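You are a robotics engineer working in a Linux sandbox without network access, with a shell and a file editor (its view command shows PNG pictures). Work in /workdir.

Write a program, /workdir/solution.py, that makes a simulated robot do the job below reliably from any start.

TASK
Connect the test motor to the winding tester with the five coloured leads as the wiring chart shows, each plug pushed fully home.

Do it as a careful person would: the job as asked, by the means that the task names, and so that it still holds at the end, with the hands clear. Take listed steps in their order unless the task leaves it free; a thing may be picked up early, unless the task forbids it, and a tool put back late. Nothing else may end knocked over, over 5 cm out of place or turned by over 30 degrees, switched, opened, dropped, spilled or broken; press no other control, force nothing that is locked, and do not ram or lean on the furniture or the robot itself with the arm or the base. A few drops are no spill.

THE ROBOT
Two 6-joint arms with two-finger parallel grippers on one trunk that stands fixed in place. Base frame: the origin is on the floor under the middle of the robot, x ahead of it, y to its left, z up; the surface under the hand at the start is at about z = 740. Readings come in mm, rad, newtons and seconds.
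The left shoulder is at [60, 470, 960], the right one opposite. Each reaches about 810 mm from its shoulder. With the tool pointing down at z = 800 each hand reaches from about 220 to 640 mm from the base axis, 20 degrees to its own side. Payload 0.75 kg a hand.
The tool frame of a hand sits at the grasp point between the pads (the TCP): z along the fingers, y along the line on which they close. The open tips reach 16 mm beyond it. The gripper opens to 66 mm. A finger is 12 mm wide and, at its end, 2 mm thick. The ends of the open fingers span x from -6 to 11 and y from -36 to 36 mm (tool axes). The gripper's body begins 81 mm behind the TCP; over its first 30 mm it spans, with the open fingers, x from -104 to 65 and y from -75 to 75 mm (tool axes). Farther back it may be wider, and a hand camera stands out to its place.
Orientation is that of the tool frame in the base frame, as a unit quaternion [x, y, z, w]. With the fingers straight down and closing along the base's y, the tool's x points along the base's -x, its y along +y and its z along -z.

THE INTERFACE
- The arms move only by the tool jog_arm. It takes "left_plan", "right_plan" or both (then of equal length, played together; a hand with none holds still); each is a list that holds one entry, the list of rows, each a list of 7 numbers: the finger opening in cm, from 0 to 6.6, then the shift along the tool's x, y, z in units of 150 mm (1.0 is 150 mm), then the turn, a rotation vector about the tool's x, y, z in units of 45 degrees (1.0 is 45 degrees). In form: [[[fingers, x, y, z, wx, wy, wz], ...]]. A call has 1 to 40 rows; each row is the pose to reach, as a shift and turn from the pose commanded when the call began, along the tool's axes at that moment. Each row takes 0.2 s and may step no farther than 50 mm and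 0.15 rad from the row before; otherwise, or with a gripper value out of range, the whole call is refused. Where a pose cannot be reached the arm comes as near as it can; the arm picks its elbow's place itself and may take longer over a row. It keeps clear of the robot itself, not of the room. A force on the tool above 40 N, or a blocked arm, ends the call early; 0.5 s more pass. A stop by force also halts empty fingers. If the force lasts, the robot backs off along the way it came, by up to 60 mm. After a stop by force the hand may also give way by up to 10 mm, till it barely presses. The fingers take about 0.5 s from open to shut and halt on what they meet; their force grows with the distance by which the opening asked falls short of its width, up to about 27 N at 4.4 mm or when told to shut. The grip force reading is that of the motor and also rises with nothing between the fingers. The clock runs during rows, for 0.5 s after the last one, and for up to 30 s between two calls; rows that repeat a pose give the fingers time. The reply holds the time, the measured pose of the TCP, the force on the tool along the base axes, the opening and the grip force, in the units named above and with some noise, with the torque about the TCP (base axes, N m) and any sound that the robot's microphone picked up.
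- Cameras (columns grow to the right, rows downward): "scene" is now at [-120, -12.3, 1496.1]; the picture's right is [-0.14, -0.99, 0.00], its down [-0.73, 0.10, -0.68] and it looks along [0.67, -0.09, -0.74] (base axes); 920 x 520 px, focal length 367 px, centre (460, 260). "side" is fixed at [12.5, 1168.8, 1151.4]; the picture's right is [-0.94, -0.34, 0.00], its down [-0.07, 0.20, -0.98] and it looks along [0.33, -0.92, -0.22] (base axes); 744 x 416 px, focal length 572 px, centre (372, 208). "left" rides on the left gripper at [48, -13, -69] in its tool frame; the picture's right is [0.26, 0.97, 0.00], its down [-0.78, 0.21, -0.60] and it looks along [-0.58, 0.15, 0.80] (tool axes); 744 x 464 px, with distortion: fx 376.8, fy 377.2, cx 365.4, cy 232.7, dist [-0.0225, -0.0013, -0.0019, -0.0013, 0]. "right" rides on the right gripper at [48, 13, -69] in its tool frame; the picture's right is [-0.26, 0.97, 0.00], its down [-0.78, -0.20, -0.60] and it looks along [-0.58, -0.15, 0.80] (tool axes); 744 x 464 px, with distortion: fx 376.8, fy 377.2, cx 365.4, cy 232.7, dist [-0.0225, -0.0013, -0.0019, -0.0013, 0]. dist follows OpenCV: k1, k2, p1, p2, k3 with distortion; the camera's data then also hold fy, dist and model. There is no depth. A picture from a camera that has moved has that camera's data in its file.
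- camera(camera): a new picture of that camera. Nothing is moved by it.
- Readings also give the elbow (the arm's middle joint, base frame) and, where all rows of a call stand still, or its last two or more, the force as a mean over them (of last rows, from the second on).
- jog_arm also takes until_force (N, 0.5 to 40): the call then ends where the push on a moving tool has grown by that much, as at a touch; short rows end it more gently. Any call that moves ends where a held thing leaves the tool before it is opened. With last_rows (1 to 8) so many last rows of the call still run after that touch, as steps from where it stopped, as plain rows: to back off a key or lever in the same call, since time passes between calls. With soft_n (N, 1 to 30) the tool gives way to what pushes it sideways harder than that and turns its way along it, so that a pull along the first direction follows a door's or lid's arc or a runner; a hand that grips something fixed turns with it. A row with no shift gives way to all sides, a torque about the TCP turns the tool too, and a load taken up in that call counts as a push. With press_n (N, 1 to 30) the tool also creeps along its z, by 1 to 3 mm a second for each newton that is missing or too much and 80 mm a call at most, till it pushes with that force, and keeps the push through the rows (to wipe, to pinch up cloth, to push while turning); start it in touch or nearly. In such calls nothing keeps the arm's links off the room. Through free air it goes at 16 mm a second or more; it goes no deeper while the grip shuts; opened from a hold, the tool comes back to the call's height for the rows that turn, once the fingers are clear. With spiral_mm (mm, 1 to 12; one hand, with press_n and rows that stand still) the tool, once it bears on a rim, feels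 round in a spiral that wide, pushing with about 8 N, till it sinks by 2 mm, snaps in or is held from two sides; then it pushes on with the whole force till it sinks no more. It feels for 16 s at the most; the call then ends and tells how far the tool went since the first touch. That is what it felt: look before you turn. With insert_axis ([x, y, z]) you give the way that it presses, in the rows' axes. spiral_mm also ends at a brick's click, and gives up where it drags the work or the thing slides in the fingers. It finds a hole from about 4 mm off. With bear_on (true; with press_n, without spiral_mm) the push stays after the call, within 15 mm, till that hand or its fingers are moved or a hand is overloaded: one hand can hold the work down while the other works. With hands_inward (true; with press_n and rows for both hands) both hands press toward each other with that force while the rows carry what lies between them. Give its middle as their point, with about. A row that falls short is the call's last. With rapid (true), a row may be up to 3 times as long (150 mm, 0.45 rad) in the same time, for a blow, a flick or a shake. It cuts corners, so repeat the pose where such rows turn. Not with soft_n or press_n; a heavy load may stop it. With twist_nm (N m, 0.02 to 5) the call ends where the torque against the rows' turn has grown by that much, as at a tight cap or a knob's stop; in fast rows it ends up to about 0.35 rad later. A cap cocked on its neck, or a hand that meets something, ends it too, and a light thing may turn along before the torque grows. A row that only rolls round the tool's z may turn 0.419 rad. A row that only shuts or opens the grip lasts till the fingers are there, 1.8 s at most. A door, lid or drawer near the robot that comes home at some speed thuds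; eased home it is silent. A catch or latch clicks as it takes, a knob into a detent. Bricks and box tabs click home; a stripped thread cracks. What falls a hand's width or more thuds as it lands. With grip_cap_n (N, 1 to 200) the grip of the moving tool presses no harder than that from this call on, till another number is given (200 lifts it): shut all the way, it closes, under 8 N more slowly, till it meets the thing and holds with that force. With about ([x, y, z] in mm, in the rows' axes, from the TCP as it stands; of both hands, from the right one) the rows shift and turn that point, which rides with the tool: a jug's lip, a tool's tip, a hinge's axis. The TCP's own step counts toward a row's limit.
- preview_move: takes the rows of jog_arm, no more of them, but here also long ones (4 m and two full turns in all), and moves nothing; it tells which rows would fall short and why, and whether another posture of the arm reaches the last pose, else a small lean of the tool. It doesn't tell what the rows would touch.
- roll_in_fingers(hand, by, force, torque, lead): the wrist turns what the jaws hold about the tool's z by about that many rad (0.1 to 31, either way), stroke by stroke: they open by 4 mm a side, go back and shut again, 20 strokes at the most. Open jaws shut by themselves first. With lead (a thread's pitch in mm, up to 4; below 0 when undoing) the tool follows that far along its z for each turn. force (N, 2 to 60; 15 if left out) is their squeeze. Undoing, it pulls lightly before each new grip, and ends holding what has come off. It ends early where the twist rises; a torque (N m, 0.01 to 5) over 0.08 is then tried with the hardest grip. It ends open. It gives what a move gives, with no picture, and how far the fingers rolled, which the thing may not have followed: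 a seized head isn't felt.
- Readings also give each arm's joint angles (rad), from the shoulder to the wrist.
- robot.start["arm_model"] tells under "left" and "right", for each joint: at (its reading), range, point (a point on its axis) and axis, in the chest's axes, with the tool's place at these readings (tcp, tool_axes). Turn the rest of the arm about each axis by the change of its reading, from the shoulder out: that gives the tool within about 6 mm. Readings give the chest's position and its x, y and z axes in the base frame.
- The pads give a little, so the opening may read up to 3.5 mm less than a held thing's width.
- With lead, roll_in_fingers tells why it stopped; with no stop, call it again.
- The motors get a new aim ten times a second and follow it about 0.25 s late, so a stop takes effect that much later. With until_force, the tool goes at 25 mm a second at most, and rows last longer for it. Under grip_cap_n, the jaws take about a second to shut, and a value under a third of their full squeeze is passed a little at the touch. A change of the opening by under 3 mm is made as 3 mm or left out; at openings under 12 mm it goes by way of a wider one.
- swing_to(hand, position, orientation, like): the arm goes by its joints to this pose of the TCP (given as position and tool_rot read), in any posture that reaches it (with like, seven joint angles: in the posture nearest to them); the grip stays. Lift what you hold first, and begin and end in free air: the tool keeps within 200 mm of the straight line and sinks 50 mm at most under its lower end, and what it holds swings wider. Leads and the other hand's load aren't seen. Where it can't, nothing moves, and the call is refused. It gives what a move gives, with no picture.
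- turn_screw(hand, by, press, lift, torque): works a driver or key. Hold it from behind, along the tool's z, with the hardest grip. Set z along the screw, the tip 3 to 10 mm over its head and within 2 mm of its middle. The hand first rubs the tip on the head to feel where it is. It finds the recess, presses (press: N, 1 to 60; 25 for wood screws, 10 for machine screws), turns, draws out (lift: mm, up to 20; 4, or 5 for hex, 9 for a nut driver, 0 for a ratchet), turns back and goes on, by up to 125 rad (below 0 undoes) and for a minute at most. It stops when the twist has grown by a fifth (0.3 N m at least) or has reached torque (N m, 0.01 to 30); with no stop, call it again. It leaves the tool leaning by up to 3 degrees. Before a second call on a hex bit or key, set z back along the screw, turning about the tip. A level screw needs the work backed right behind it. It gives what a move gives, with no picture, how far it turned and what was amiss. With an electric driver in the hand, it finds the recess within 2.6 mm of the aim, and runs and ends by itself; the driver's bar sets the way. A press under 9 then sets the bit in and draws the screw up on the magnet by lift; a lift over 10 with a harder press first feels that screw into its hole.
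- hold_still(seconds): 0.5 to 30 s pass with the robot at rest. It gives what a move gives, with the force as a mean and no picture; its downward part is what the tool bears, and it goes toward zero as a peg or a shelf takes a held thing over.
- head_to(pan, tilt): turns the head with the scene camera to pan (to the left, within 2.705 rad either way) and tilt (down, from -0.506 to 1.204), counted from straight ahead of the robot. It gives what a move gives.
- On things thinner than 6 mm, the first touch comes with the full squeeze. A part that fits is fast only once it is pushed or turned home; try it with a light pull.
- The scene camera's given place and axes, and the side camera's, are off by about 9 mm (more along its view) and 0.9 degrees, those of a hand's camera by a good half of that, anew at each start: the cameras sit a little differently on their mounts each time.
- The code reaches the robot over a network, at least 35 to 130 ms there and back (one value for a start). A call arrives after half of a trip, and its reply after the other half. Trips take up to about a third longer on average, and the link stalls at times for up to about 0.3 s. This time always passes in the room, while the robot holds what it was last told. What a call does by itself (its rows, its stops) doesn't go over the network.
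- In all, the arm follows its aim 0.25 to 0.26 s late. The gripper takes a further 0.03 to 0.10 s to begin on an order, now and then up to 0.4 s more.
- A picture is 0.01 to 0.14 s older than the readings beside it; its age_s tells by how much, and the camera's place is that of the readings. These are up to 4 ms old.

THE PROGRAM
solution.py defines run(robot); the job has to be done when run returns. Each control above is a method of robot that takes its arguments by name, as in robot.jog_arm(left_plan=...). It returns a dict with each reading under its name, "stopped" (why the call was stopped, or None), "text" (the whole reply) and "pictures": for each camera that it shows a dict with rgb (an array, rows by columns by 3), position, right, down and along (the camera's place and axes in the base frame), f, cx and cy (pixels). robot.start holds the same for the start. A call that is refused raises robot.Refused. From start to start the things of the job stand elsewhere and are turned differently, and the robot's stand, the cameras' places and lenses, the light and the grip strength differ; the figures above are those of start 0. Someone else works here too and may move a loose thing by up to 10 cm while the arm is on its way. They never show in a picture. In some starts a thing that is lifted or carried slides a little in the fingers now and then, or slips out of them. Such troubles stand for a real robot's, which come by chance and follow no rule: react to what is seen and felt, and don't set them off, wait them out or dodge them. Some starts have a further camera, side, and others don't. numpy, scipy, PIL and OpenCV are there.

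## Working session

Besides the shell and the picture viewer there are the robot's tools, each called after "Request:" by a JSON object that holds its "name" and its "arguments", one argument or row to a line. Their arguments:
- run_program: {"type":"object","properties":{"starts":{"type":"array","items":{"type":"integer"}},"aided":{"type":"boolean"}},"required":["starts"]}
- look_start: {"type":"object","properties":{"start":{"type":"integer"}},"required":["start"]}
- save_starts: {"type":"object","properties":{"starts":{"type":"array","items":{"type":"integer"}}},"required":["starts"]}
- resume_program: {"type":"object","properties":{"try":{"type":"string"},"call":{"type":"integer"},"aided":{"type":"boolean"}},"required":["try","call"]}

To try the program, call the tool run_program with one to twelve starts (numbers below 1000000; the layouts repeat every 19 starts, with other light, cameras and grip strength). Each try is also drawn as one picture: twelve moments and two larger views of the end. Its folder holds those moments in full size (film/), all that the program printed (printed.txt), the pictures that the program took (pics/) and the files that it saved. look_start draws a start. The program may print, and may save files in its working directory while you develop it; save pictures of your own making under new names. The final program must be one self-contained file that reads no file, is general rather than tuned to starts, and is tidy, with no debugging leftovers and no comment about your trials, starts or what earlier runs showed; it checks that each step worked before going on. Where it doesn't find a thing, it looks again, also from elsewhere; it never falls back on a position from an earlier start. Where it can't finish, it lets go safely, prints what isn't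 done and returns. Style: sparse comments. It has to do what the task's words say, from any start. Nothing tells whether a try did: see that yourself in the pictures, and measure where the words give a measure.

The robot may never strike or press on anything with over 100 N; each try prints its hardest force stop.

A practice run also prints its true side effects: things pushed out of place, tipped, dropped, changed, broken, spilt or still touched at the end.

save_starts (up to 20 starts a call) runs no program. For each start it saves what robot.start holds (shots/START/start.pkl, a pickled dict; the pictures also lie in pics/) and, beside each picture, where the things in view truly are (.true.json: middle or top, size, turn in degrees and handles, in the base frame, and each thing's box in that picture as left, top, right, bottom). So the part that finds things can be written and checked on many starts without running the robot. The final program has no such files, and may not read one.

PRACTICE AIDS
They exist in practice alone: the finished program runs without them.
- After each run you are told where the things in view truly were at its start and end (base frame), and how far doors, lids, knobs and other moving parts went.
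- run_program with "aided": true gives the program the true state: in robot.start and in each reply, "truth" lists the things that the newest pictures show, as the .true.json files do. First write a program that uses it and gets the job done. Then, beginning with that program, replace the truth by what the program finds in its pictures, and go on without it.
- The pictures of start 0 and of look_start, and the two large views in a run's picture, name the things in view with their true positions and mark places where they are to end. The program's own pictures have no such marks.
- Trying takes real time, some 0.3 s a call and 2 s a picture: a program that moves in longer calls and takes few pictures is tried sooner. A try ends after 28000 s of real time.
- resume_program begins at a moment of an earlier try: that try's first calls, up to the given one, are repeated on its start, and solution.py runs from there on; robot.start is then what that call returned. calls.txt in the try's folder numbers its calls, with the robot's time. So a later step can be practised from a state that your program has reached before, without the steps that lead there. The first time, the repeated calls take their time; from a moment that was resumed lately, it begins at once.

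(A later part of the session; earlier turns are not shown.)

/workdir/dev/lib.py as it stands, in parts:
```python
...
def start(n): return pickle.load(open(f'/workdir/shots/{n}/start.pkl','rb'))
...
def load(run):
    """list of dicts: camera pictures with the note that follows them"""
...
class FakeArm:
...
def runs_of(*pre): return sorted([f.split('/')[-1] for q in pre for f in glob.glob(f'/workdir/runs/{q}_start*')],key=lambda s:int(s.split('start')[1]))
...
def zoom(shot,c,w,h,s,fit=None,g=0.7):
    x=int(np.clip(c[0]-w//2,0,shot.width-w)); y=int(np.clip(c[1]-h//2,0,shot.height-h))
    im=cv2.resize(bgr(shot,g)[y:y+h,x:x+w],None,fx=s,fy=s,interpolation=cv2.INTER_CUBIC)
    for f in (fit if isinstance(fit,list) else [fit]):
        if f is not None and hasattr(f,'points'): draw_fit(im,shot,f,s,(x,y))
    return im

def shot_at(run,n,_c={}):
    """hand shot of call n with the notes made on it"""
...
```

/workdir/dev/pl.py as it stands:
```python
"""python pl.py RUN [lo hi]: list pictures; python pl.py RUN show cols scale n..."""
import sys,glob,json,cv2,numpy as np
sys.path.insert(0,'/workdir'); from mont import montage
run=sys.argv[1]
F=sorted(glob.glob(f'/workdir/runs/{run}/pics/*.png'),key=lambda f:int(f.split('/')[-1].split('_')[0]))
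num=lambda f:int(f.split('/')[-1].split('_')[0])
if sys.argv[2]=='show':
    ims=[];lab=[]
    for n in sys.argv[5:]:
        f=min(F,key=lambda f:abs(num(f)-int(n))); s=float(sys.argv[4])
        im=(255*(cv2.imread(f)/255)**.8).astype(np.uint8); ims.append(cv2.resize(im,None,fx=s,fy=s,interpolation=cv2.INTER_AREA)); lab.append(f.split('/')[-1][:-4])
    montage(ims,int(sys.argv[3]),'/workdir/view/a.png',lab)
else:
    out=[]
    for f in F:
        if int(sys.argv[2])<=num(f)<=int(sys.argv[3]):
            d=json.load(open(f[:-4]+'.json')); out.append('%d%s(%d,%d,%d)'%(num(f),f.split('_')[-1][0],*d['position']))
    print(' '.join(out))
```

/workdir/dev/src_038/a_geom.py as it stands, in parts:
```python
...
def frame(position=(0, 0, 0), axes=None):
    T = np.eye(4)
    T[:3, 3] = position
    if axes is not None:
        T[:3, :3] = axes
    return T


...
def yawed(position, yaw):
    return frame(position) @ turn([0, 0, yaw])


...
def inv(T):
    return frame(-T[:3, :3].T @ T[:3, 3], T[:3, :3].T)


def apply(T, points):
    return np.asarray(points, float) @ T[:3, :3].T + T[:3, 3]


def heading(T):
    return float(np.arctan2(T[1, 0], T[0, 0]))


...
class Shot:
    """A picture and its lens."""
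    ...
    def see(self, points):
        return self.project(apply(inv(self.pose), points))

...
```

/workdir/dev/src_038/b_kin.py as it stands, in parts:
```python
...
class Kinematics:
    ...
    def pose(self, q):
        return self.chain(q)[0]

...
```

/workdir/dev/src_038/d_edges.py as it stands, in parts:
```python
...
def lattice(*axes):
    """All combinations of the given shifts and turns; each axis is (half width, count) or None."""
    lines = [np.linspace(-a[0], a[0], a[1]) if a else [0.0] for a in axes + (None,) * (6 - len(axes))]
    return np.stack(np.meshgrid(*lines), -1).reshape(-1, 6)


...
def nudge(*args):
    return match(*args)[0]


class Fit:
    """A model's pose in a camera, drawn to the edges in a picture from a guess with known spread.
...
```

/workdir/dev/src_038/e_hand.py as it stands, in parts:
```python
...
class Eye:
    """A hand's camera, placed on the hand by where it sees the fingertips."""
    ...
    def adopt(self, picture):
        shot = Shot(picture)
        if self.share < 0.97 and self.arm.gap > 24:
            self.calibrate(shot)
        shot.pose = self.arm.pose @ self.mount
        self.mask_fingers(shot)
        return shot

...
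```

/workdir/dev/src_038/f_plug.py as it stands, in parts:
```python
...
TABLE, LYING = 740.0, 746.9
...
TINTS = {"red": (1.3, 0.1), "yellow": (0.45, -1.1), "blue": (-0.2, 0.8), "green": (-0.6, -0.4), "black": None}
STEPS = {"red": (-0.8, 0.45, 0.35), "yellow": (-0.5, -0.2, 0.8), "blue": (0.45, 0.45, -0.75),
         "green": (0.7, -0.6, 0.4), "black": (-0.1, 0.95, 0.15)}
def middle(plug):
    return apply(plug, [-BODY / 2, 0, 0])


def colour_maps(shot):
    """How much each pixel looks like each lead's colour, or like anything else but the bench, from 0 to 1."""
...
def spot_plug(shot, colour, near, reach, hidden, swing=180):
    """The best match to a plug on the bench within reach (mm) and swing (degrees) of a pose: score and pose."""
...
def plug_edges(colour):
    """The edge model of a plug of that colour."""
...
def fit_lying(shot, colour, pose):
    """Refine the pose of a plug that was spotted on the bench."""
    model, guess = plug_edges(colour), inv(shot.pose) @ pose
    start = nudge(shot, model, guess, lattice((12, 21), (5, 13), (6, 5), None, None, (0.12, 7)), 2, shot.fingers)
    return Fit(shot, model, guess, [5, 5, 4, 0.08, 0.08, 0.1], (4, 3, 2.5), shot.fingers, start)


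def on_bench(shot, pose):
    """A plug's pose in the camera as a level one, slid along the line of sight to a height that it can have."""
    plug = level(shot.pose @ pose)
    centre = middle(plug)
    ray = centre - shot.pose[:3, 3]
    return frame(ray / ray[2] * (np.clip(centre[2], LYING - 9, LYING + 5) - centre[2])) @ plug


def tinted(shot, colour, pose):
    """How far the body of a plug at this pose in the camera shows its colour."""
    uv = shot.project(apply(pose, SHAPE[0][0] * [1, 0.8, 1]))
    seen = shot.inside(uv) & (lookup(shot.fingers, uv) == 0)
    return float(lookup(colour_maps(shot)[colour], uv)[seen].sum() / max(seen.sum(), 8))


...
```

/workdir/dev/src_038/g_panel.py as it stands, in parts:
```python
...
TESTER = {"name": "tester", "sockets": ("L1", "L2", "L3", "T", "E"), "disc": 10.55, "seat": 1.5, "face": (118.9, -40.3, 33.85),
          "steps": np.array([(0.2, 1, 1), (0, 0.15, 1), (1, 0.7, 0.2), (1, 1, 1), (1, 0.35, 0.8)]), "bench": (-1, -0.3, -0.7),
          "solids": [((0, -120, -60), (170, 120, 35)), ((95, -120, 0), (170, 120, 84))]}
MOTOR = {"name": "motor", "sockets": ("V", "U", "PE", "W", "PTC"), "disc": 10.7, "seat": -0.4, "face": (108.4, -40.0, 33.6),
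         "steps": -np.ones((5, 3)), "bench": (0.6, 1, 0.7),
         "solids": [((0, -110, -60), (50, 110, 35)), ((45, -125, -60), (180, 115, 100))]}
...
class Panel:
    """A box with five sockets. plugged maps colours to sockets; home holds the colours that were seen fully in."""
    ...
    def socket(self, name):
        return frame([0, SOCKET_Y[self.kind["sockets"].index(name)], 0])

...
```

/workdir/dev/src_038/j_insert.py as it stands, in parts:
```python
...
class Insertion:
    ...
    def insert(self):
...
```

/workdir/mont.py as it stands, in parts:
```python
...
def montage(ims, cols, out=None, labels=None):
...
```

```bash
cd /workdir/dev; cat > off.py <<'E'
"""offline shots of a run without log"""
from lib import *
def _mount(side):
    s=start(0); return inv(frame(s[side+'_position'],Rot.from_quat(s[side+'_tool_rot']).as_matrix()))@Shot(s['pictures'][side]).pose
MOUNT={s:_mount(s) for s in('left','right')}; EYES={}
def pic(run,n):
    f=[f for f in glob.glob(f'/workdir/runs/{run}/pics/{n:03d}_*.png')][0]
    return f.split('_')[-1][:-4],dict(json.load(open(f[:-4]+'.json')),rgb=cv2.imread(f)[...,::-1])
def oshot(run,n,gap=66):
    side,d=pic(run,n)
    if (run,side) not in EYES:
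        EYES[run,side]=Eye(FakeArm(side)); oshot(run,2 if side=='left' else 4)
    e=EYES[run,side]; e.arm.pose=Shot(d).pose@inv(MOUNT[side]); e.arm.gap=gap
    if e.mount is not None: e.share=1
    return e.adopt(d)
E
cat > o1.py <<'E'
from off import *
run='041_start163'; true=yawed([365,161,LYING],np.radians(85))@frame([18,0,0])
ims=[]
for n,gap in ((881,66),(883,66),(885,66),(906,66),(920,66),(887,66),(890,66),(893,50),(908,66),(966,66),(969,66)):
    sh=oshot(run,n,gap); s,p=spot_plug(sh,'black',true,40,sh.fingers)
    s2,p2=spot_plug(sh,'black',frame([398,sh.pose[1,3]+30,LYING]),230,sh.fingers)
    out=f'{n} true {s:.2f} best {s2:.2f} {None if p2 is None else middle(p2).round()}'; f=None
    if p is not None:
        f=fit_lying(sh,'black',p); out+=f' at {middle(p).round()} {np.degrees(heading(p)):.0f} fit {f.share:.2f}/{f.count} tint {tinted(sh,"black",f.pose):.2f}'
    print(out)
    c=sh.see(middle(true)); 
    if n in (883,887,890,893):
        ims.append(zoom(sh,c,120,160,3,f)); x=int(np.clip(c[0]-60,0,sh.width-120)); y=int(np.clip(c[1]-80,0,sh.height-160)); ims.append(cv2.resize(np.uint8(255*colour_maps(sh)['black'][y:y+160,x:x+120]),None,fx=3,fy=3))
montage(ims,4,'/workdir/view/a.png')
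E
python o1.py
```

```text
881 true 0.61 best 0.74 [446. 627. 745.] at [332. 122. 745.] 85 fit 0.60/88 tint 1.00
883 true 0.70 best 0.71 [328. 126. 745.] at [328. 128. 745.] 79 fit 0.67/98 tint 1.00
885 true 0.72 best 0.58 [328. 138. 745.] at [328. 130. 745.] 79 fit 0.73/107 tint 1.00
906 true 0.65 best 0.76 [324. 143. 745.] at [326. 142. 745.] 79 fit 0.89/131 tint 0.99
920 true 0.68 best 0.65 [609. 575. 745.] at [331. 122. 745.] 85 fit 0.68/100 tint 0.98
887 true 0.74 best 0.76 [339. 145. 745.] at [338. 145. 745.] 91 fit 0.48/70 tint 0.93
890 true 0.76 best 0.78 [342. 146. 745.] at [342. 146. 745.] 91 fit 0.52/77 tint 0.97
893 true 0.79 best 0.78 [348. 150. 745.] at [348. 151. 745.] 91 fit 0.30/44 tint 0.91
908 true 0.76 best 0.77 [339. 147. 745.] at [338. 146. 745.] 91 fit 0.25/36 tint 0.84
966 true 0.78 best 0.79 [339. 146. 745.] at [338. 146. 745.] 91 fit 0.54/80 tint 0.94
969 true 0.76 best 0.76 [342. 149. 745.] at [342. 148. 745.] 85 fit 0.30/44 tint 0.90
```

View /workdir/view/a.png

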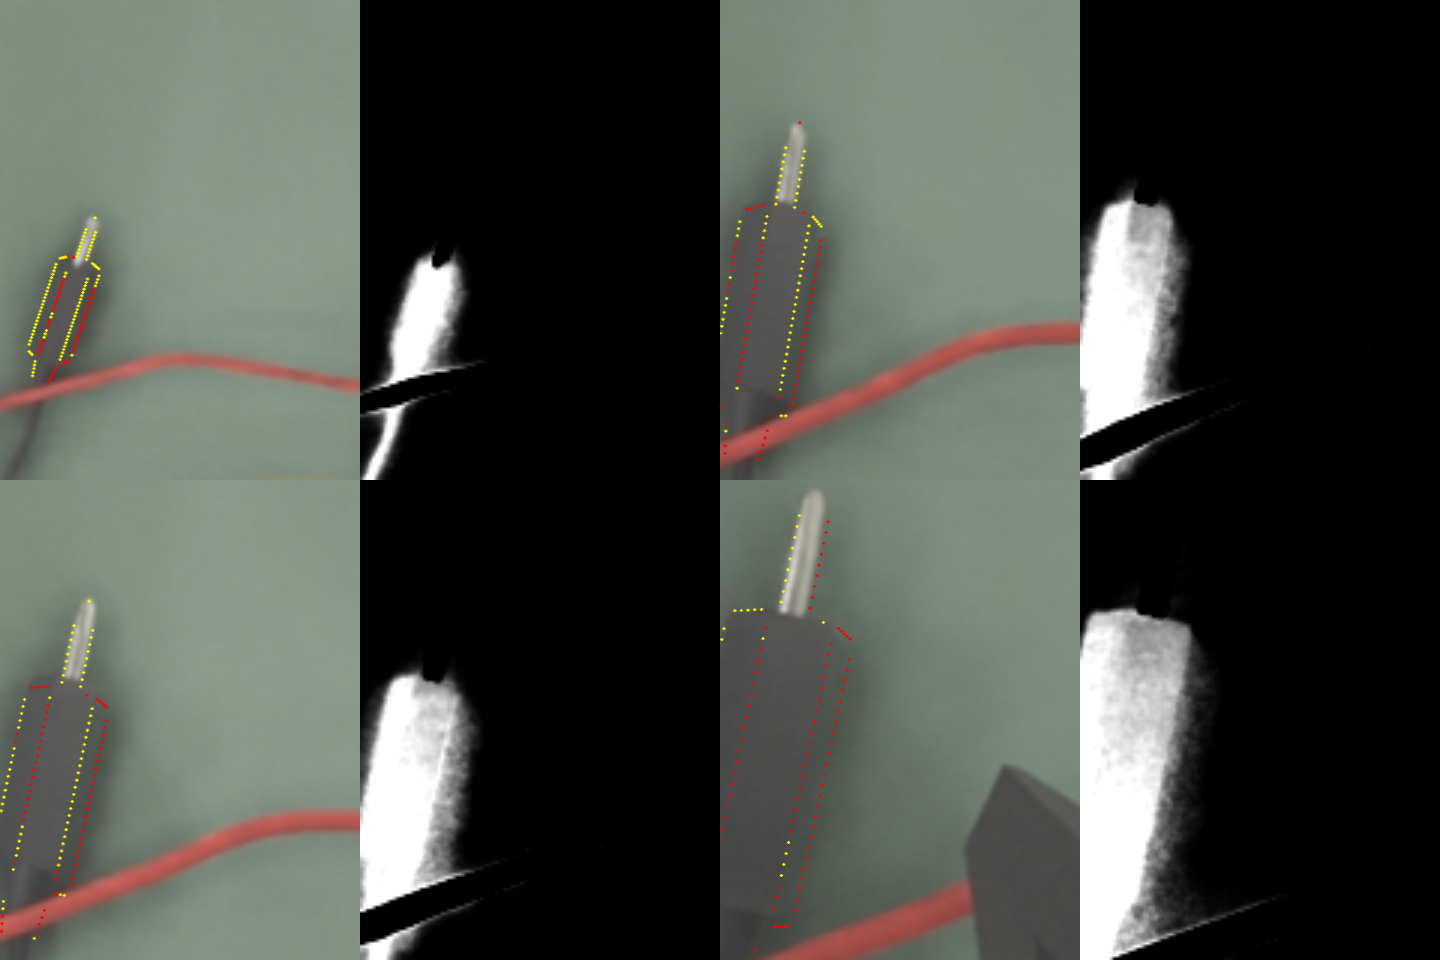

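```bash
cd /workdir/dev; python pl.py 041_start168 0 75; echo;  python pl.py 041_start168 700 2000 | tr ' ' '\n' | grep l | tr '\n' ' '
```

```text
0s(-113,12,1507) 0l(301,44,1084) 0r(304,-212,1086) 0s(320,-229,1834) 2l(360,399,1146) 4r(360,-398,1146) 5s(-113,12,1507) 8l(441,37,985) 10s(-113,12,1507) 13r(449,-229,993) 15r(462,-219,993) 19l(357,403,1151) 21l(358,272,1152) 25r(358,-403,1152) 27r(355,-273,1155) 31l(445,248,951) 34r(456,-323,952) 38r(448,-316,951) 42r(453,-378,874) 44r(447,-380,854) 52r(446,-379,861) 63r(438,-343,843) 70r(437,-342,862)

743l(357,403,1151) 745l(358,274,1150) 748l(407,126,950) 750l(357,404,1159) 752l(358,272,1151) 754l(419,340,1155) 756l(318,138,1149) 758l(405,52,1152) 760l(286,331,1155) 762l(405,589,956) 764l(357,405,1153) 766l(359,270,1151) 768l(420,343,1156) 770l(322,138,1150) 772l(399,53,1152) 774l(288,328,1158) 776l(358,404,1154) 778l(359,272,1151) 780l(406,125,952) 784l(398,134,951) 787l(418,198,871) 793l(355,404,1155) 795l(358,273,1155) 797l(403,125,952) 800l(402,133,951) 803l(416,198,875) 805l(419,197,851) 813l(411,198,859) 819l(355,405,1156) 821l(358,273,1152) 824l(399,129,952) 826l(356,403,1153) 828l(355,272,1153) 830l(421,341,1152) 832l(319,137,1153) 834l(403,54,1152) 836l(287,331,1155) 839l(419,619,956) 843l(405,673,956) 845l(356,403,1150) 847l(359,273,1154) 849l(422,338,1152) 851l(320,139,1153) 853l(403,52,1154) 856l(287,330,1154) 859l(419,616,954) 863l(356,403,1155) 865l(355,274,1154) 867l(422,339,1151) 869l(319,136,1155) 871l(403,54,1152) 873l(288,329,1153) 879l(369,27,1145) 881l(326,32,1155) 883l(382,36,1149) 885l(350,406,1156) 888l(355,274,1152) 890l(400,125,953) 893l(412,200,868) 899l(425,124,954) 902l(420,146,949) 905l(442,211,865) 907l(449,212,851) 914l(449,212,859) 923l(447,173,839) 929l(447,174,860) 930l(447,174,860) 932l(422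,160,971) 934l(449,53,984) 937l(466,37,911) 939l(477,30,866) 941l(482,32,865) 943l(485,34,865) 945l(488,33,866) 947l(489,33,866) 949l(490,33,866) 951l(490,32,866) 953l(495,33,864) 955l(500,34,865) 957l(505,34,866) 959l(507,34,864) 961l(511,35,864) 966l(451,49,985) 969l(357,403,1153) 971l(358,274,1151) 973l(390,136,954) 976l(385,147,953) 979l(396,170,867) 981l(398,172,851) 990l(398,172,859) 991l(398,172,859) 993l(391,148,971) 995l(458,29,979) 997l(472,8,905) 999l(487,2,864) 1001l(491,2,864) 1003l(495,2,864) 1005l(497,0,866) 1007l(498,0,866) 1009l(498,0,865) 1011l(501,1,863) 1013l(508,2,863) 1015l(509,2,863) 1017l(510,2,863) 1019l(513,2,863) 1024l(454,24,984) 1027l(449,46,978) 1029l(456,30,977) 1031l(447,94,989) 1033l(452,53,988) 1035l(454,40,954) 1038l(453,53,985) 1040l(453,50,984) 1042l(453,37,954) 1061l(439,35,984) 1064l(451,34,952) 1066l(452,51,978) 1068l(453,50,983) 1070l(455,40,956) 1077l(439,34,984) 1080l(451,36,949) 1082l(451,53,980) 1084l(453,49,987) 1086l(456,38,956) 1093l(438,35,985) 1096l(451,38,950) 1098l(453,52,979) 1100l(453,51,984) 1102l(456,40,954) 1109l(440,38,987) 1112l(449,39,950) 1114l(453,50,985) 1116l(453,50,984) 1118l(455,38,952) 1125l(437,39,986) 1128l(447,37,949) 1130l(452,49,982) 1132l(454,52,982) 1134l(456,37,960) 1141l(440,37,983) 1144l(451,35,953) 1146l(452,51,980) 1148l(454,53,983) 1150l(454,40,952) 1157l(440,38,985) 1160l(450,37,948) 1162l(453,52,980) 1164l(453,51,982) 1166l(456,40,953) 1173l(437,35,986) 1176l(451,36,951) 1178l(451,51,979) 1180l(452,50,983) 1182l(454,41,955) 1189l(439,36,985) 1192l(451,35,949) 1194l(452,52,980) 1196l(453,50,986) 1198l(454,40,952) 1205l(440,38,986) 1208l(451,49,979) 1210l(456,29,977) 1212l(450,96,985) 1214l(453,54,991) 
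```

```bash
cd /workdir/dev; python pl.py 041_start168 show 3 0.65 748 787 805 902 1024 1033 1035 1061 1064
```

```text
(no output)
```

View /workdir/view/a.png

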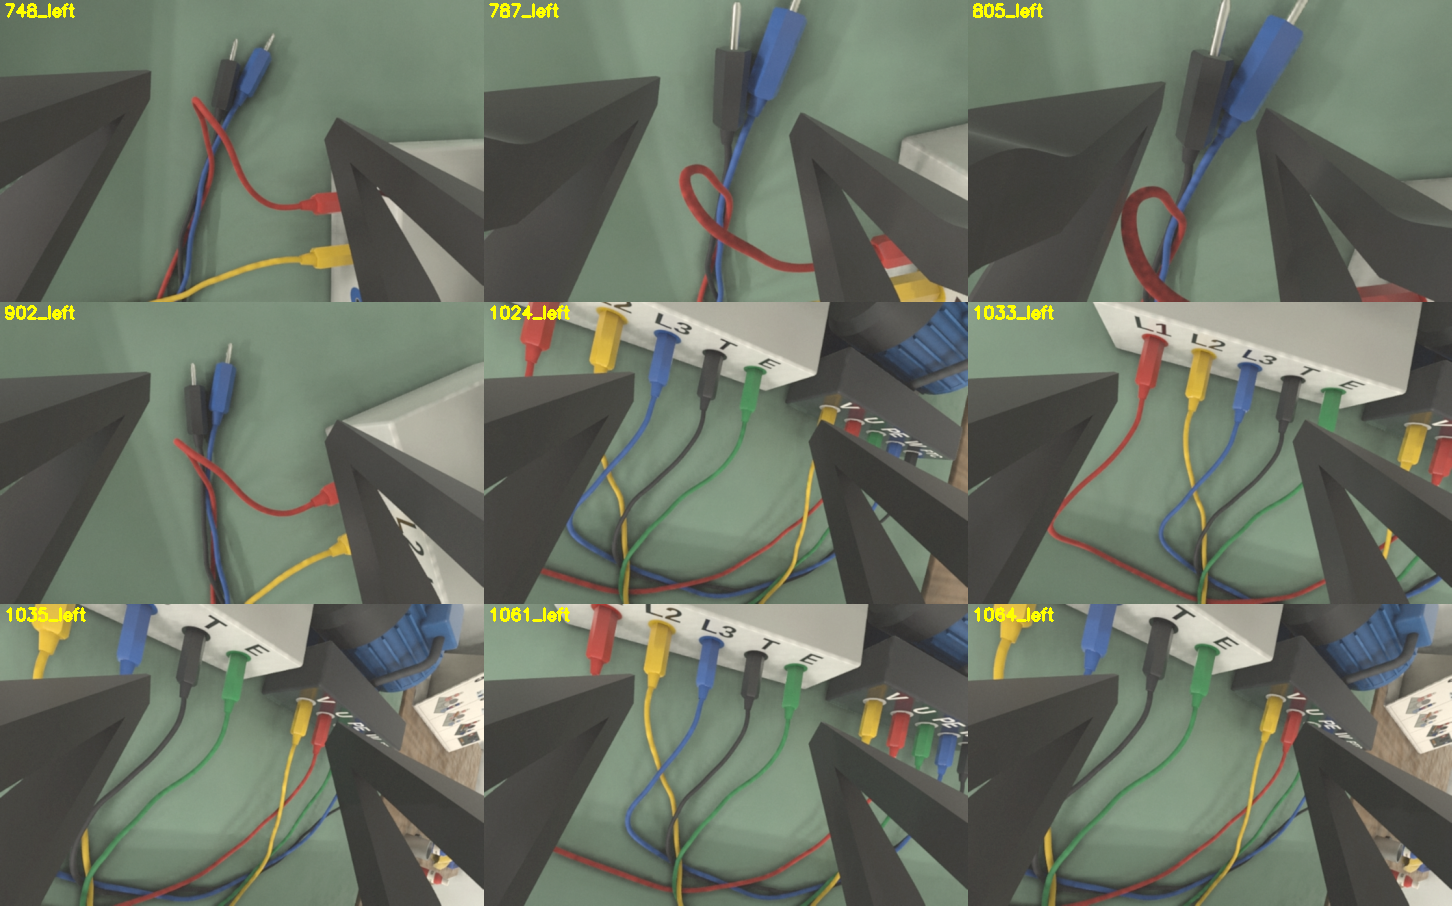

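```bash
cd /workdir/dev; cat > o2.py <<'E'
from off import *
run='041_start168'; true=yawed([430,190,LYING],np.radians(80))@frame([18,0,0])
ims=[]
for n,gap in ((745,66),(748,66),(780,66),(784,66),(787,50),(803,50),(805,36),(824,66),(902,66)):
    sh=oshot(run,n,gap); s,p=spot_plug(sh,'black',true,70,sh.fingers)
    out=f'{n} true {s:.2f}'; f=None
    if p is not None:
        f=fit_lying(sh,'black',p); out+=f' at {middle(p).round()} {np.degrees(heading(p)):.0f} fit {f.share:.2f}/{f.count} tint {tinted(sh,"black",f.pose):.2f} {middle(sh.pose@f.pose).round()}'
    print(out)
    c=sh.see(middle(p))
    if n in (748,787,805,824):
        ims.append(zoom(sh,c,140,200,2,f)); x=int(np.clip(c[0]-70,0,sh.width-140)); y=int(np.clip(c[1]-100,0,sh.height-200)); ims.append(cv2.resize(np.uint8(255*colour_maps(sh)['black'][y:y+200,x:x+140]),None,fx=2,fy=2))
montage(ims,4,'/workdir/view/a.png')
E
python o2.py
```

```text
745 true 0.90 at [420. 147. 745.] 86 fit 0.73/107 tint 1.00 [420. 146. 748.]
748 true 0.82 at [418. 158. 745.] 86 fit 0.69/102 tint 1.00 [419. 155. 744.]
780 true 0.83 at [418. 154. 745.] 80 fit 0.37/54 tint 0.87 [421. 153. 748.]
784 true 0.83 at [417. 156. 745.] 86 fit 0.69/101 tint 1.00 [417. 155. 744.]
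787 true 0.87 at [422. 156. 745.] 86 fit 0.28/41 tint 0.61 [427. 156. 748.]
803 true 0.86 at [422. 156. 745.] 86 fit 0.61/89 tint 0.94 [422. 156. 750.]
805 true 0.80 at [423. 156. 745.] 86 fit 0.37/55 tint 0.65 [428. 155. 748.]
824 true 0.83 at [416. 158. 745.] 80 fit 0.30/44 tint 0.94 [418. 156. 746.]
902 true 0.90 at [416. 159. 745.] 80 fit 0.43/63 tint 0.94 [418. 157. 746.]
```

View /workdir/view/a.png

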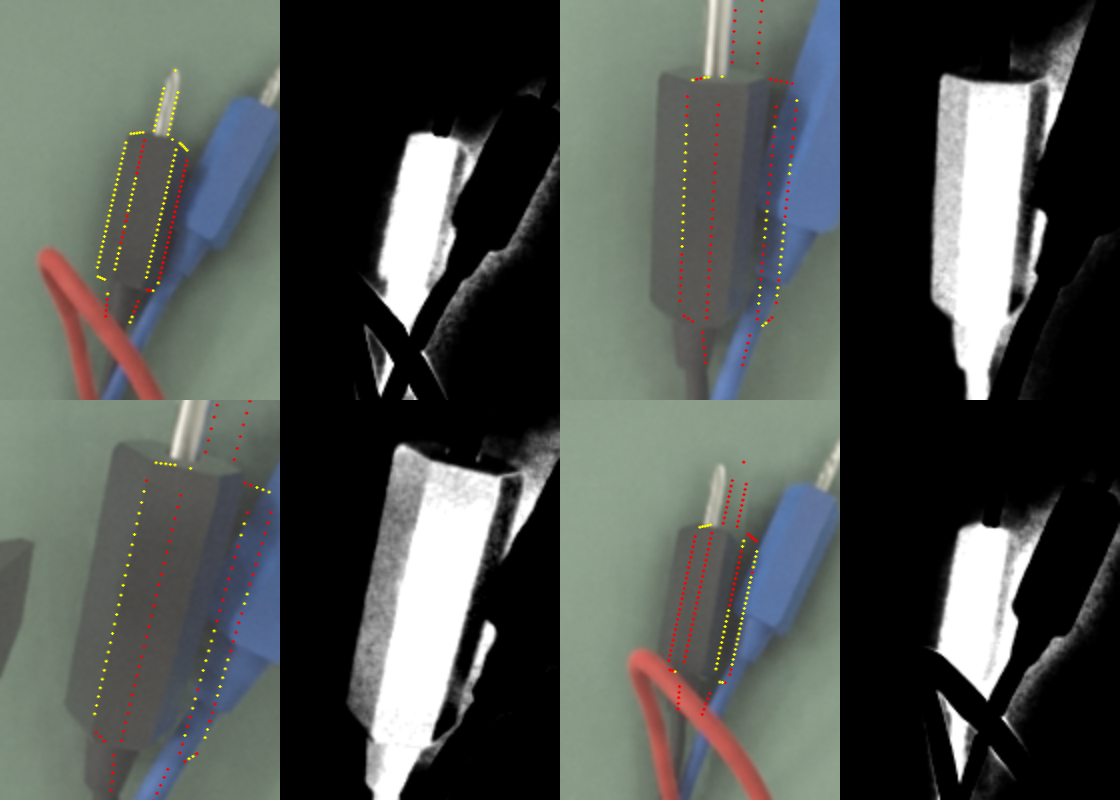

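```bash
cd /workdir/dev; cat > bk0.py <<'E'
from off import *
import copy
items=[]
def keep(tag,sh,colour,pose,close,plug):
    colour_maps(sh)
    s=copy.copy(sh); s.image=None; s.maps=None
    items.append(dict(tag=tag,colour=colour,pose=pose,close=close,plug=plug))
for run in runs_of('032','034','035','037','038'):
    st,L=pickle.load(open(f'/workdir/runs/{run}/log.pkl','rb'))
    for e in L:
        if e[0]=='note' and e[2]=='sight':
            v=e[3]; items.append(dict(run=run,n=e[1],colour=v['colour'],plug=v['plug'],score=v['score'],share=v['fit']['share'] if v['fit'] else 0,close=v['pose'][2,3]<835,z=v['pose'][2,3]))
pickle.dump(items,open('sights.pkl','wb'))
for c in TINTS:
    r=[i for i in items if i['colour']==c]
    print(c,len(r),[np.percentile([i['share'] for i in r if i['close']==k],[1,3,10,25,50]).round(2).tolist() for k in (0,1)],[sum(i['close']==k for i in r) for k in (0,1)])
E
python bk0.py; python - <<'E'
import pickle,glob,numpy as np
# start places of the plugs relative to the boxes
import sys; sys.path.insert(0,'/workdir/dev')
from lib import *
out=[]
for run in runs_of('032','034','035','037','038'):
    st,L=pickle.load(open(f'/workdir/runs/{run}/log.pkl','rb'))
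    for e in L:
        if e[0]=='note' and e[2]=='sight' and e[3]['fit'] and e[3]['fit']['share']>0.6:
            v=e[3]; A=v['all']; mid=(A[0]['ppose']+A[1]['ppose'])[:3,3]/2; p=(v['pose']@v['mount']@v['fit']['pose'])[:3,3]
            o=A[v['side']=='left']; sg=1 if v['side']=='left' else -1
            d=np.linalg.norm(p-(o['ppose']@Panel(MOTOR if sg>0 else TESTER).socket(o['home'][v['colour']]))[:3,3]) if v['colour'] in o['home'] else 0
            out.append((p[0],sg*p[1],sg*(p[1]-mid[1]),sg*(p[1]-v['ppose'][1,3]),d))
print(np.percentile(out,[0,1,50,99,100],axis=0).round())
E
```

```text
red 554 [[0.75, 0.76, 0.8, 0.83, 0.85], [0.73, 0.75, 0.78, 0.8, 0.84]] [np.int64(295), np.int64(259)]
yellow 565 [[0.63, 0.65, 0.73, 0.8, 0.87], [0.7, 0.75, 0.79, 0.84, 0.88]] [np.int64(292), np.int64(273)]
blue 717 [[0.69, 0.74, 0.79, 0.82, 0.86], [0.45, 0.68, 0.75, 0.78, 0.82]] [np.int64(380), np.int64(337)]
green 557 [[0.5, 0.54, 0.63, 0.68, 0.74], [0.52, 0.56, 0.66, 0.72, 0.78]] [np.int64(291), np.int64(266)]
black 1002 [[0.0, 0.26, 0.55, 0.65, 0.7], [0.25, 0.45, 0.57, 0.65, 0.72]] [np.int64(537), np.int64(465)]
[[219.  65.  75. -84.   0.]
 [252. 151. 198.  45.   0.]
 [395. 323. 318. 167. 385.]
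 [538. 498. 446. 305. 594.]
 [572. 538. 478. 322. 611.]]
```

```bash
cd /workdir/dev; cat > bk1.py <<'E'
from off import *
import random
I=[i for i in pickle.load(open('sights.pkl','rb')) if i['colour']=='black' and i['score']>0.6]
random.seed(1); S=[i for i in I if i['share']<0.58 or random.random()<0.18]
print(len(I),len(S))
out=[]
def add(tag,sh,p,close,old):
    if p is None: return
    c=sh.see(middle(p)); m=colour_maps(sh)['black']
    out.append(dict(tag=tag,p=p,close=close,old=old,focal=sh.focal,centre=sh.centre,dist=sh.dist,pose=sh.pose,image=sh.image.astype(np.float16),fingers=sh.fingers,black=np.uint8(255*m)))
for i in S:
    sh,N=shot_at(i['run'],i['n']); s,p=spot_plug(sh,'black',i['plug'],30 if i['close'] else 130,sh.fingers,24 if i['close'] else 180)
    if abs(s-i['score'])<0.02: add('%s:%d'%(i['run'],i['n']),sh,p,i['close'],i['share'])
for run,true,L in (('041_start168',yawed([430,190,LYING],1.4),((748,66),(780,66),(784,66),(787,50),(803,50),(805,36),(824,66),(902,66))),
                   ('041_start163',yawed([345,165,LYING],1.5),((887,66),(890,66),(893,50),(908,66),(966,66),(969,66)))):
    for n,gap in L:
        sh=oshot(run,n,gap); add('%s:%d'%(run,n),sh,spot_plug(sh,'black',true,70,sh.fingers)[1],gap<60,0.3)
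pickle.dump(out,open('/tmp/bk.pkl','wb')); print(len(out))
E
time python bk1.py; ls -la /tmp/bk.pkl; free -g
```

```text
974 253
250
-rw-r--r-- 1 agent agent 690604059 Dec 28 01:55 /tmp/bk.pkl
               total        used        free      shared  buff/cache   available
Mem:               3           0           2           0           1           3
Swap:              0           0           0
real	0m27.907s
user	0m24.473s
sys	0m3.581s
```

```bash
cd /workdir/dev; cat > bk2.py <<'E'
from lib import *
D=pickle.load(open('/tmp/bk.pkl','rb'))
def shot(d):
    s=Shot.__new__(Shot); s.image=d['image'].astype(np.float32); s.height,s.width=s.image.shape[:2]
    for k in('focal','centre','dist','pose','fingers'): setattr(s,k,d[k])
    s.maps={'black':d['black'].astype(np.float32)/255}; return s
def pin(f):
    if not hasattr(f,'points'): return 0
    k=f.points[:,0]>1; return f.good[k].mean() if k.any() else np.nan
def variant(sh,p,want,multi):
    STEPS['black']=want
    model,guess=plug_edges('black'),inv(sh.pose)@p
    starts=[nudge(sh,model,guess,lattice((12,21),(5,13),(6,5),None,None,(0.12,7)),2,sh.fingers)]
    if multi: starts.append(nudge(sh,model,guess,lattice((3,7),(1,3),(6,5),None,None,(0.08,5)),2,sh.fingers))
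    return max((Fit(sh,model,guess,[5,5,4,0.08,0.08,0.1],(4,3,2.5),sh.fingers,s) for s in starts),key=lambda f:f.count)
if __name__=='__main__':
  for want,multi in eval(sys.argv[1]):
    R=[]
    for d in D:
        sh=shot(d); f=variant(sh,d['p'],want,multi); P=on_bench(sh,f.pose); off=apply(inv(d['p']),middle(P))+[18,0,0]
        R.append((f.share,pin(f),tinted(sh,'black',f.pose),abs(off[1]),d['close']))
    R=np.array(R)
    print(want,multi,'share',np.percentile(R[:,0],[1,5,10,25,50]).round(2).tolist(),'pin<.4: %d'%(R[:,1]<0.4).sum(),'tint<.8: %d'%(R[:,2]<.8).sum(),'side>2.5: %d'%(R[:,3]>2.5).sum(),'last',R[-14:,0].round(2).tolist(),flush=True)
E
python bk2.py "[((-0.1,0.95,0.15),0),((-0.1,0.95,0.15),1),((-0.3,0.95,0),0),((-0.3,0.95,-0.2),0),((-0.45,0.85,-0.1),0),((-0.45,0.85,-0.3),0),((-0.6,0.8,-0.1),0)]"
```

```text
(-0.1, 0.95, 0.15) 0 share [0.24, 0.33, 0.43, 0.54, 0.66] pin<.4: 47 tint<.8: 9 side>2.5: 10 last [0.69, 0.36, 0.68, 0.65, 0.58, 0.68, 0.29, 0.42, 0.22, 0.52, 0.29, 0.44, 0.54, 0.29]
(-0.1, 0.95, 0.15) 1 share [0.31, 0.4, 0.45, 0.56, 0.67] pin<.4: 41 tint<.8: 7 side>2.5: 6 last [0.69, 0.71, 0.69, 0.65, 0.66, 0.68, 0.39, 0.46, 0.48, 0.56, 0.29, 0.44, 0.54, 0.44]
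(-0.3, 0.95, 0) 0 share [0.19, 0.3, 0.39, 0.51, 0.62] pin<.4: 45 tint<.8: 9 side>2.5: 10 last [0.67, 0.33, 0.67, 0.64, 0.61, 0.68, 0.33, 0.39, 0.39, 0.43, 0.24, 0.12, 0.46, 0.19]
(-0.3, 0.95, -0.2) 0 share [0.18, 0.26, 0.37, 0.45, 0.57] pin<.4: 40 tint<.8: 10 side>2.5: 10 last [0.65, 0.29, 0.65, 0.62, 0.64, 0.65, 0.2, 0.37, 0.35, 0.33, 0.16, 0.1, 0.38, 0.16]
(-0.45, 0.85, -0.1) 0 share [0.11, 0.2, 0.28, 0.4, 0.48] pin<.4: 42 tint<.8: 9 side>2.5: 7 last [0.49, 0.25, 0.47, 0.52, 0.58, 0.56, 0.34, 0.39, 0.3, 0.17, 0.1, 0.09, 0.28, 0.3]
(-0.45, 0.85, -0.3) 0 share [0.04, 0.09, 0.12, 0.19, 0.27] pin<.4: 40 tint<.8: 11 side>2.5: 7 last [0.39, 0.41, 0.39, 0.38, 0.38, 0.38, 0.25, 0.41, 0.24, 0.1, 0.09, 0.1, 0.16, 0.29]
(-0.6, 0.8, -0.1) 0 share [0.04, 0.09, 0.12, 0.18, 0.27] pin<.4: 37 tint<.8: 14 side>2.5: 10 last [0.39, 0.41, 0.4, 0.38, 0.39, 0.36, 0.25, 0.23, 0.16, 0.14, 0.08, 0.07, 0.16, 0.32]
```

```bash
cd /workdir/dev; cat > bk3.py <<'E'
from bk2 import *
R=[]
for d in D:
    sh=shot(d); f=eval(sys.argv[1]); c=sh.see(middle(d['p'])); k=1.9 if d['close'] else 1
    im=cv2.resize(zoom(sh,c,int(90*k),int(140*k),2 if d['close'] else 4,f,0.6),(200,310),interpolation=cv2.INTER_AREA)
    R.append((f.share,pin(f),d['tag'],im))
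R.sort(key=lambda r:r[0]); R=R[:24]
montage([r[3] for r in R],8,'/workdir/view/a.png',['%s %.2f'%(r[2].replace('_start','_')[1:],r[0]) for r in R])
E
python bk3.py "variant(sh,d['p'],(-0.1,0.95,0.15),1)"
```

```text
(no output)
```

View /workdir/view/a.png

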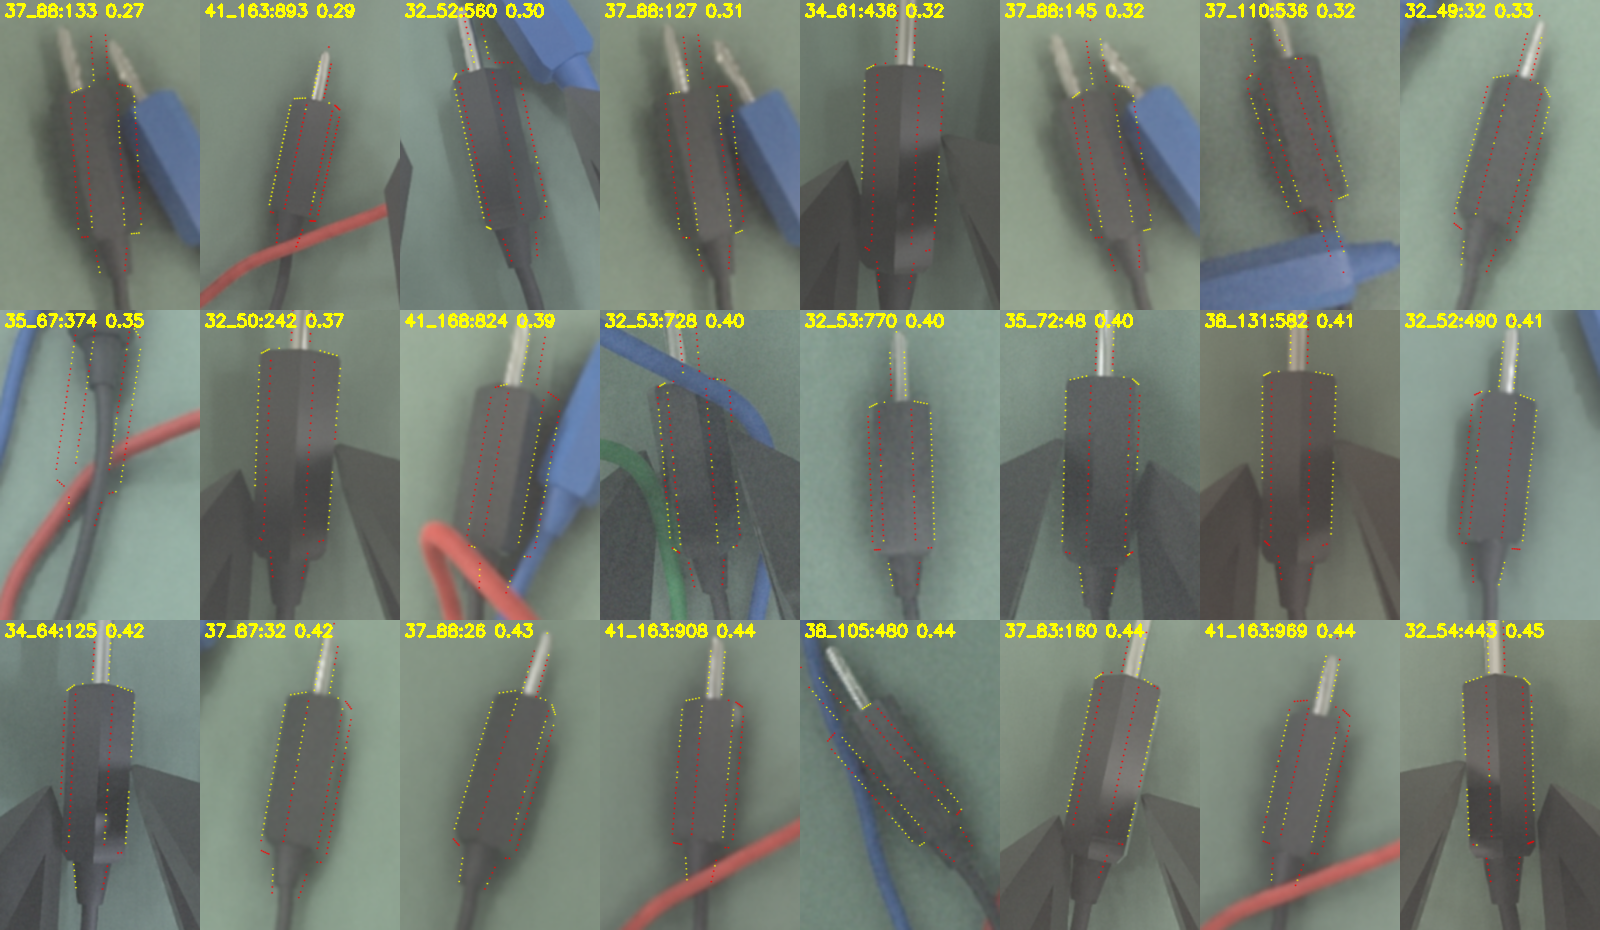

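```bash
cd /workdir/dev; cat > o3.py <<'E'
from off import *
def pin(f):
    if not hasattr(f,'points'): return 0
    k=f.points[:,0]>1; return f.good[k].mean() if k.any() else np.nan
ims=[];lab=[]
for run,L in (('041_start163',(772,774,777,779,787,789,797,801,803,809,814,836,840,922,924,926,928,931,934,936)),('041_start168',(762,839,843,859))):
  for n in L:
    z=pic(run,n)[1]['position'][2]; sh=oshot(run,n,66 if z>900 else 50 if z>862 else 36)
    near=frame(apply(sh.pose,[0,-0.25*(z-747),0.95*(z-747)])); near[2,3]=LYING
    s,p=spot_plug(sh,'black',near,130 if z>900 else 60,sh.fingers)
    if p is None: print(n,'none'); continue
    f=fit_lying(sh,'black',p)
    print(f'{n} z{z:.0f} {s:.2f} at {middle(p).round()} fit {f.share:.2f}/{f.count} tint {tinted(sh,"black",f.pose):.2f} pin {pin(f):.2f}')
    ims.append(zoom(sh,sh.see(middle(p)),200,200,1,f)); lab.append('%d %.2f %.2f'%(n,s,f.share))
montage(ims,8,'/workdir/view/a.png',lab)
I=[i for i in pickle.load(open('sights.pkl','rb')) if i['share']>0.45]
for c in TINTS: print(c,[np.percentile([i['score'] for i in I if i['close']==k and i['colour']==c],[0,1,3,10,50]).round(2).tolist() for k in (0,1)])
E
python o3.py
```

```text
772 z954 0.75 at [622. 577. 745.] fit 0.35/52 tint 0.90 pin 0.05
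774 z956 0.74 at [623. 632. 745.] fit 0.47/68 tint 0.87 pin 0.39
777 z875 0.74 at [648. 570. 745.] fit 0.38/56 tint 0.90 pin 0.16
779 z849 0.77 at [673. 610. 745.] fit 0.35/34 tint 0.88 pin nan
787 z949 0.77 at [668. 575. 745.] fit 0.38/56 tint 0.89 pin 0.05
789 z950 0.76 at [685. 639. 745.] fit 0.25/37 tint 0.92 pin 0.00
797 z958 0.71 at [417. 526. 745.] fit 0.30/20 tint 0.97 pin 0.16
801 z956 0.38 at [392. 484. 745.] fit 0.44/65 tint 0.99 pin 0.16
803 z955 0.41 at [413. 503. 745.] fit 0.40/59 tint 0.95 pin 0.05
809 z959 0.39 at [399. 493. 745.] fit 0.42/61 tint 0.99 pin 0.26
814 z871 0.58 at [426. 475. 745.] fit 0.18/22 tint 0.68 pin 0.00
836 z956 0.38 at [400. 492. 745.] fit 0.41/59 tint 0.97 pin 0.21
840 z872 0.40 at [418. 470. 745.] fit 0.31/45 tint 0.94 pin 0.05
922 z952 0.73 at [658. 633. 745.] fit 0.43/49 tint 0.96 pin 0.27
924 z952 0.81 at [690. 637. 745.] fit 0.40/38 tint 1.00 pin nan
926 z954 0.76 at [687. 638. 745.] fit 0.35/52 tint 0.89 pin 0.16
928 z956 0.82 at [692. 585. 745.] fit 0.38/56 tint 0.88 pin 0.11
931 z950 0.78 at [693. 578. 745.] fit 0.37/55 tint 0.96 pin 0.05
934 z852 0.61 at [697. 597. 745.] fit 0.37/38 tint 1.00 pin 0.00
936 z828 0.57 at [715. 608. 745.] fit 0.30/32 tint 1.00 pin nan
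762 z956 0.48 at [432. 660. 745.] fit 0.17/20 tint 0.85 pin 0.00
839 z956 0.59 at [431. 694. 745.] fit 0.28/26 tint 0.92 pin 0.37
843 z956 0.61 at [431. 742. 745.] fit 0.17/21 tint 0.75 pin 0.00
859 z954 0.54 at [427. 696. 745.] fit 0.24/19 tint 0.87 pin nan
red [[0.95, 0.98, 0.99, 0.99, 1.0], [0.92, 0.96, 0.98, 0.99, 1.0]]
yellow [[0.91, 0.96, 0.97, 0.98, 1.0], [0.61, 0.77, 0.86, 0.94, 0.99]]
blue [[0.96, 0.97, 0.98, 0.99, 1.0], [0.79, 0.87, 0.91, 0.96, 1.0]]
green [[0.82, 0.93, 0.96, 0.98, 1.0], [0.63, 0.8, 0.84, 0.92, 0.99]]
black [[0.54, 0.7, 0.74, 0.8, 0.88], [0.56, 0.6, 0.72, 0.83, 0.91]]
```

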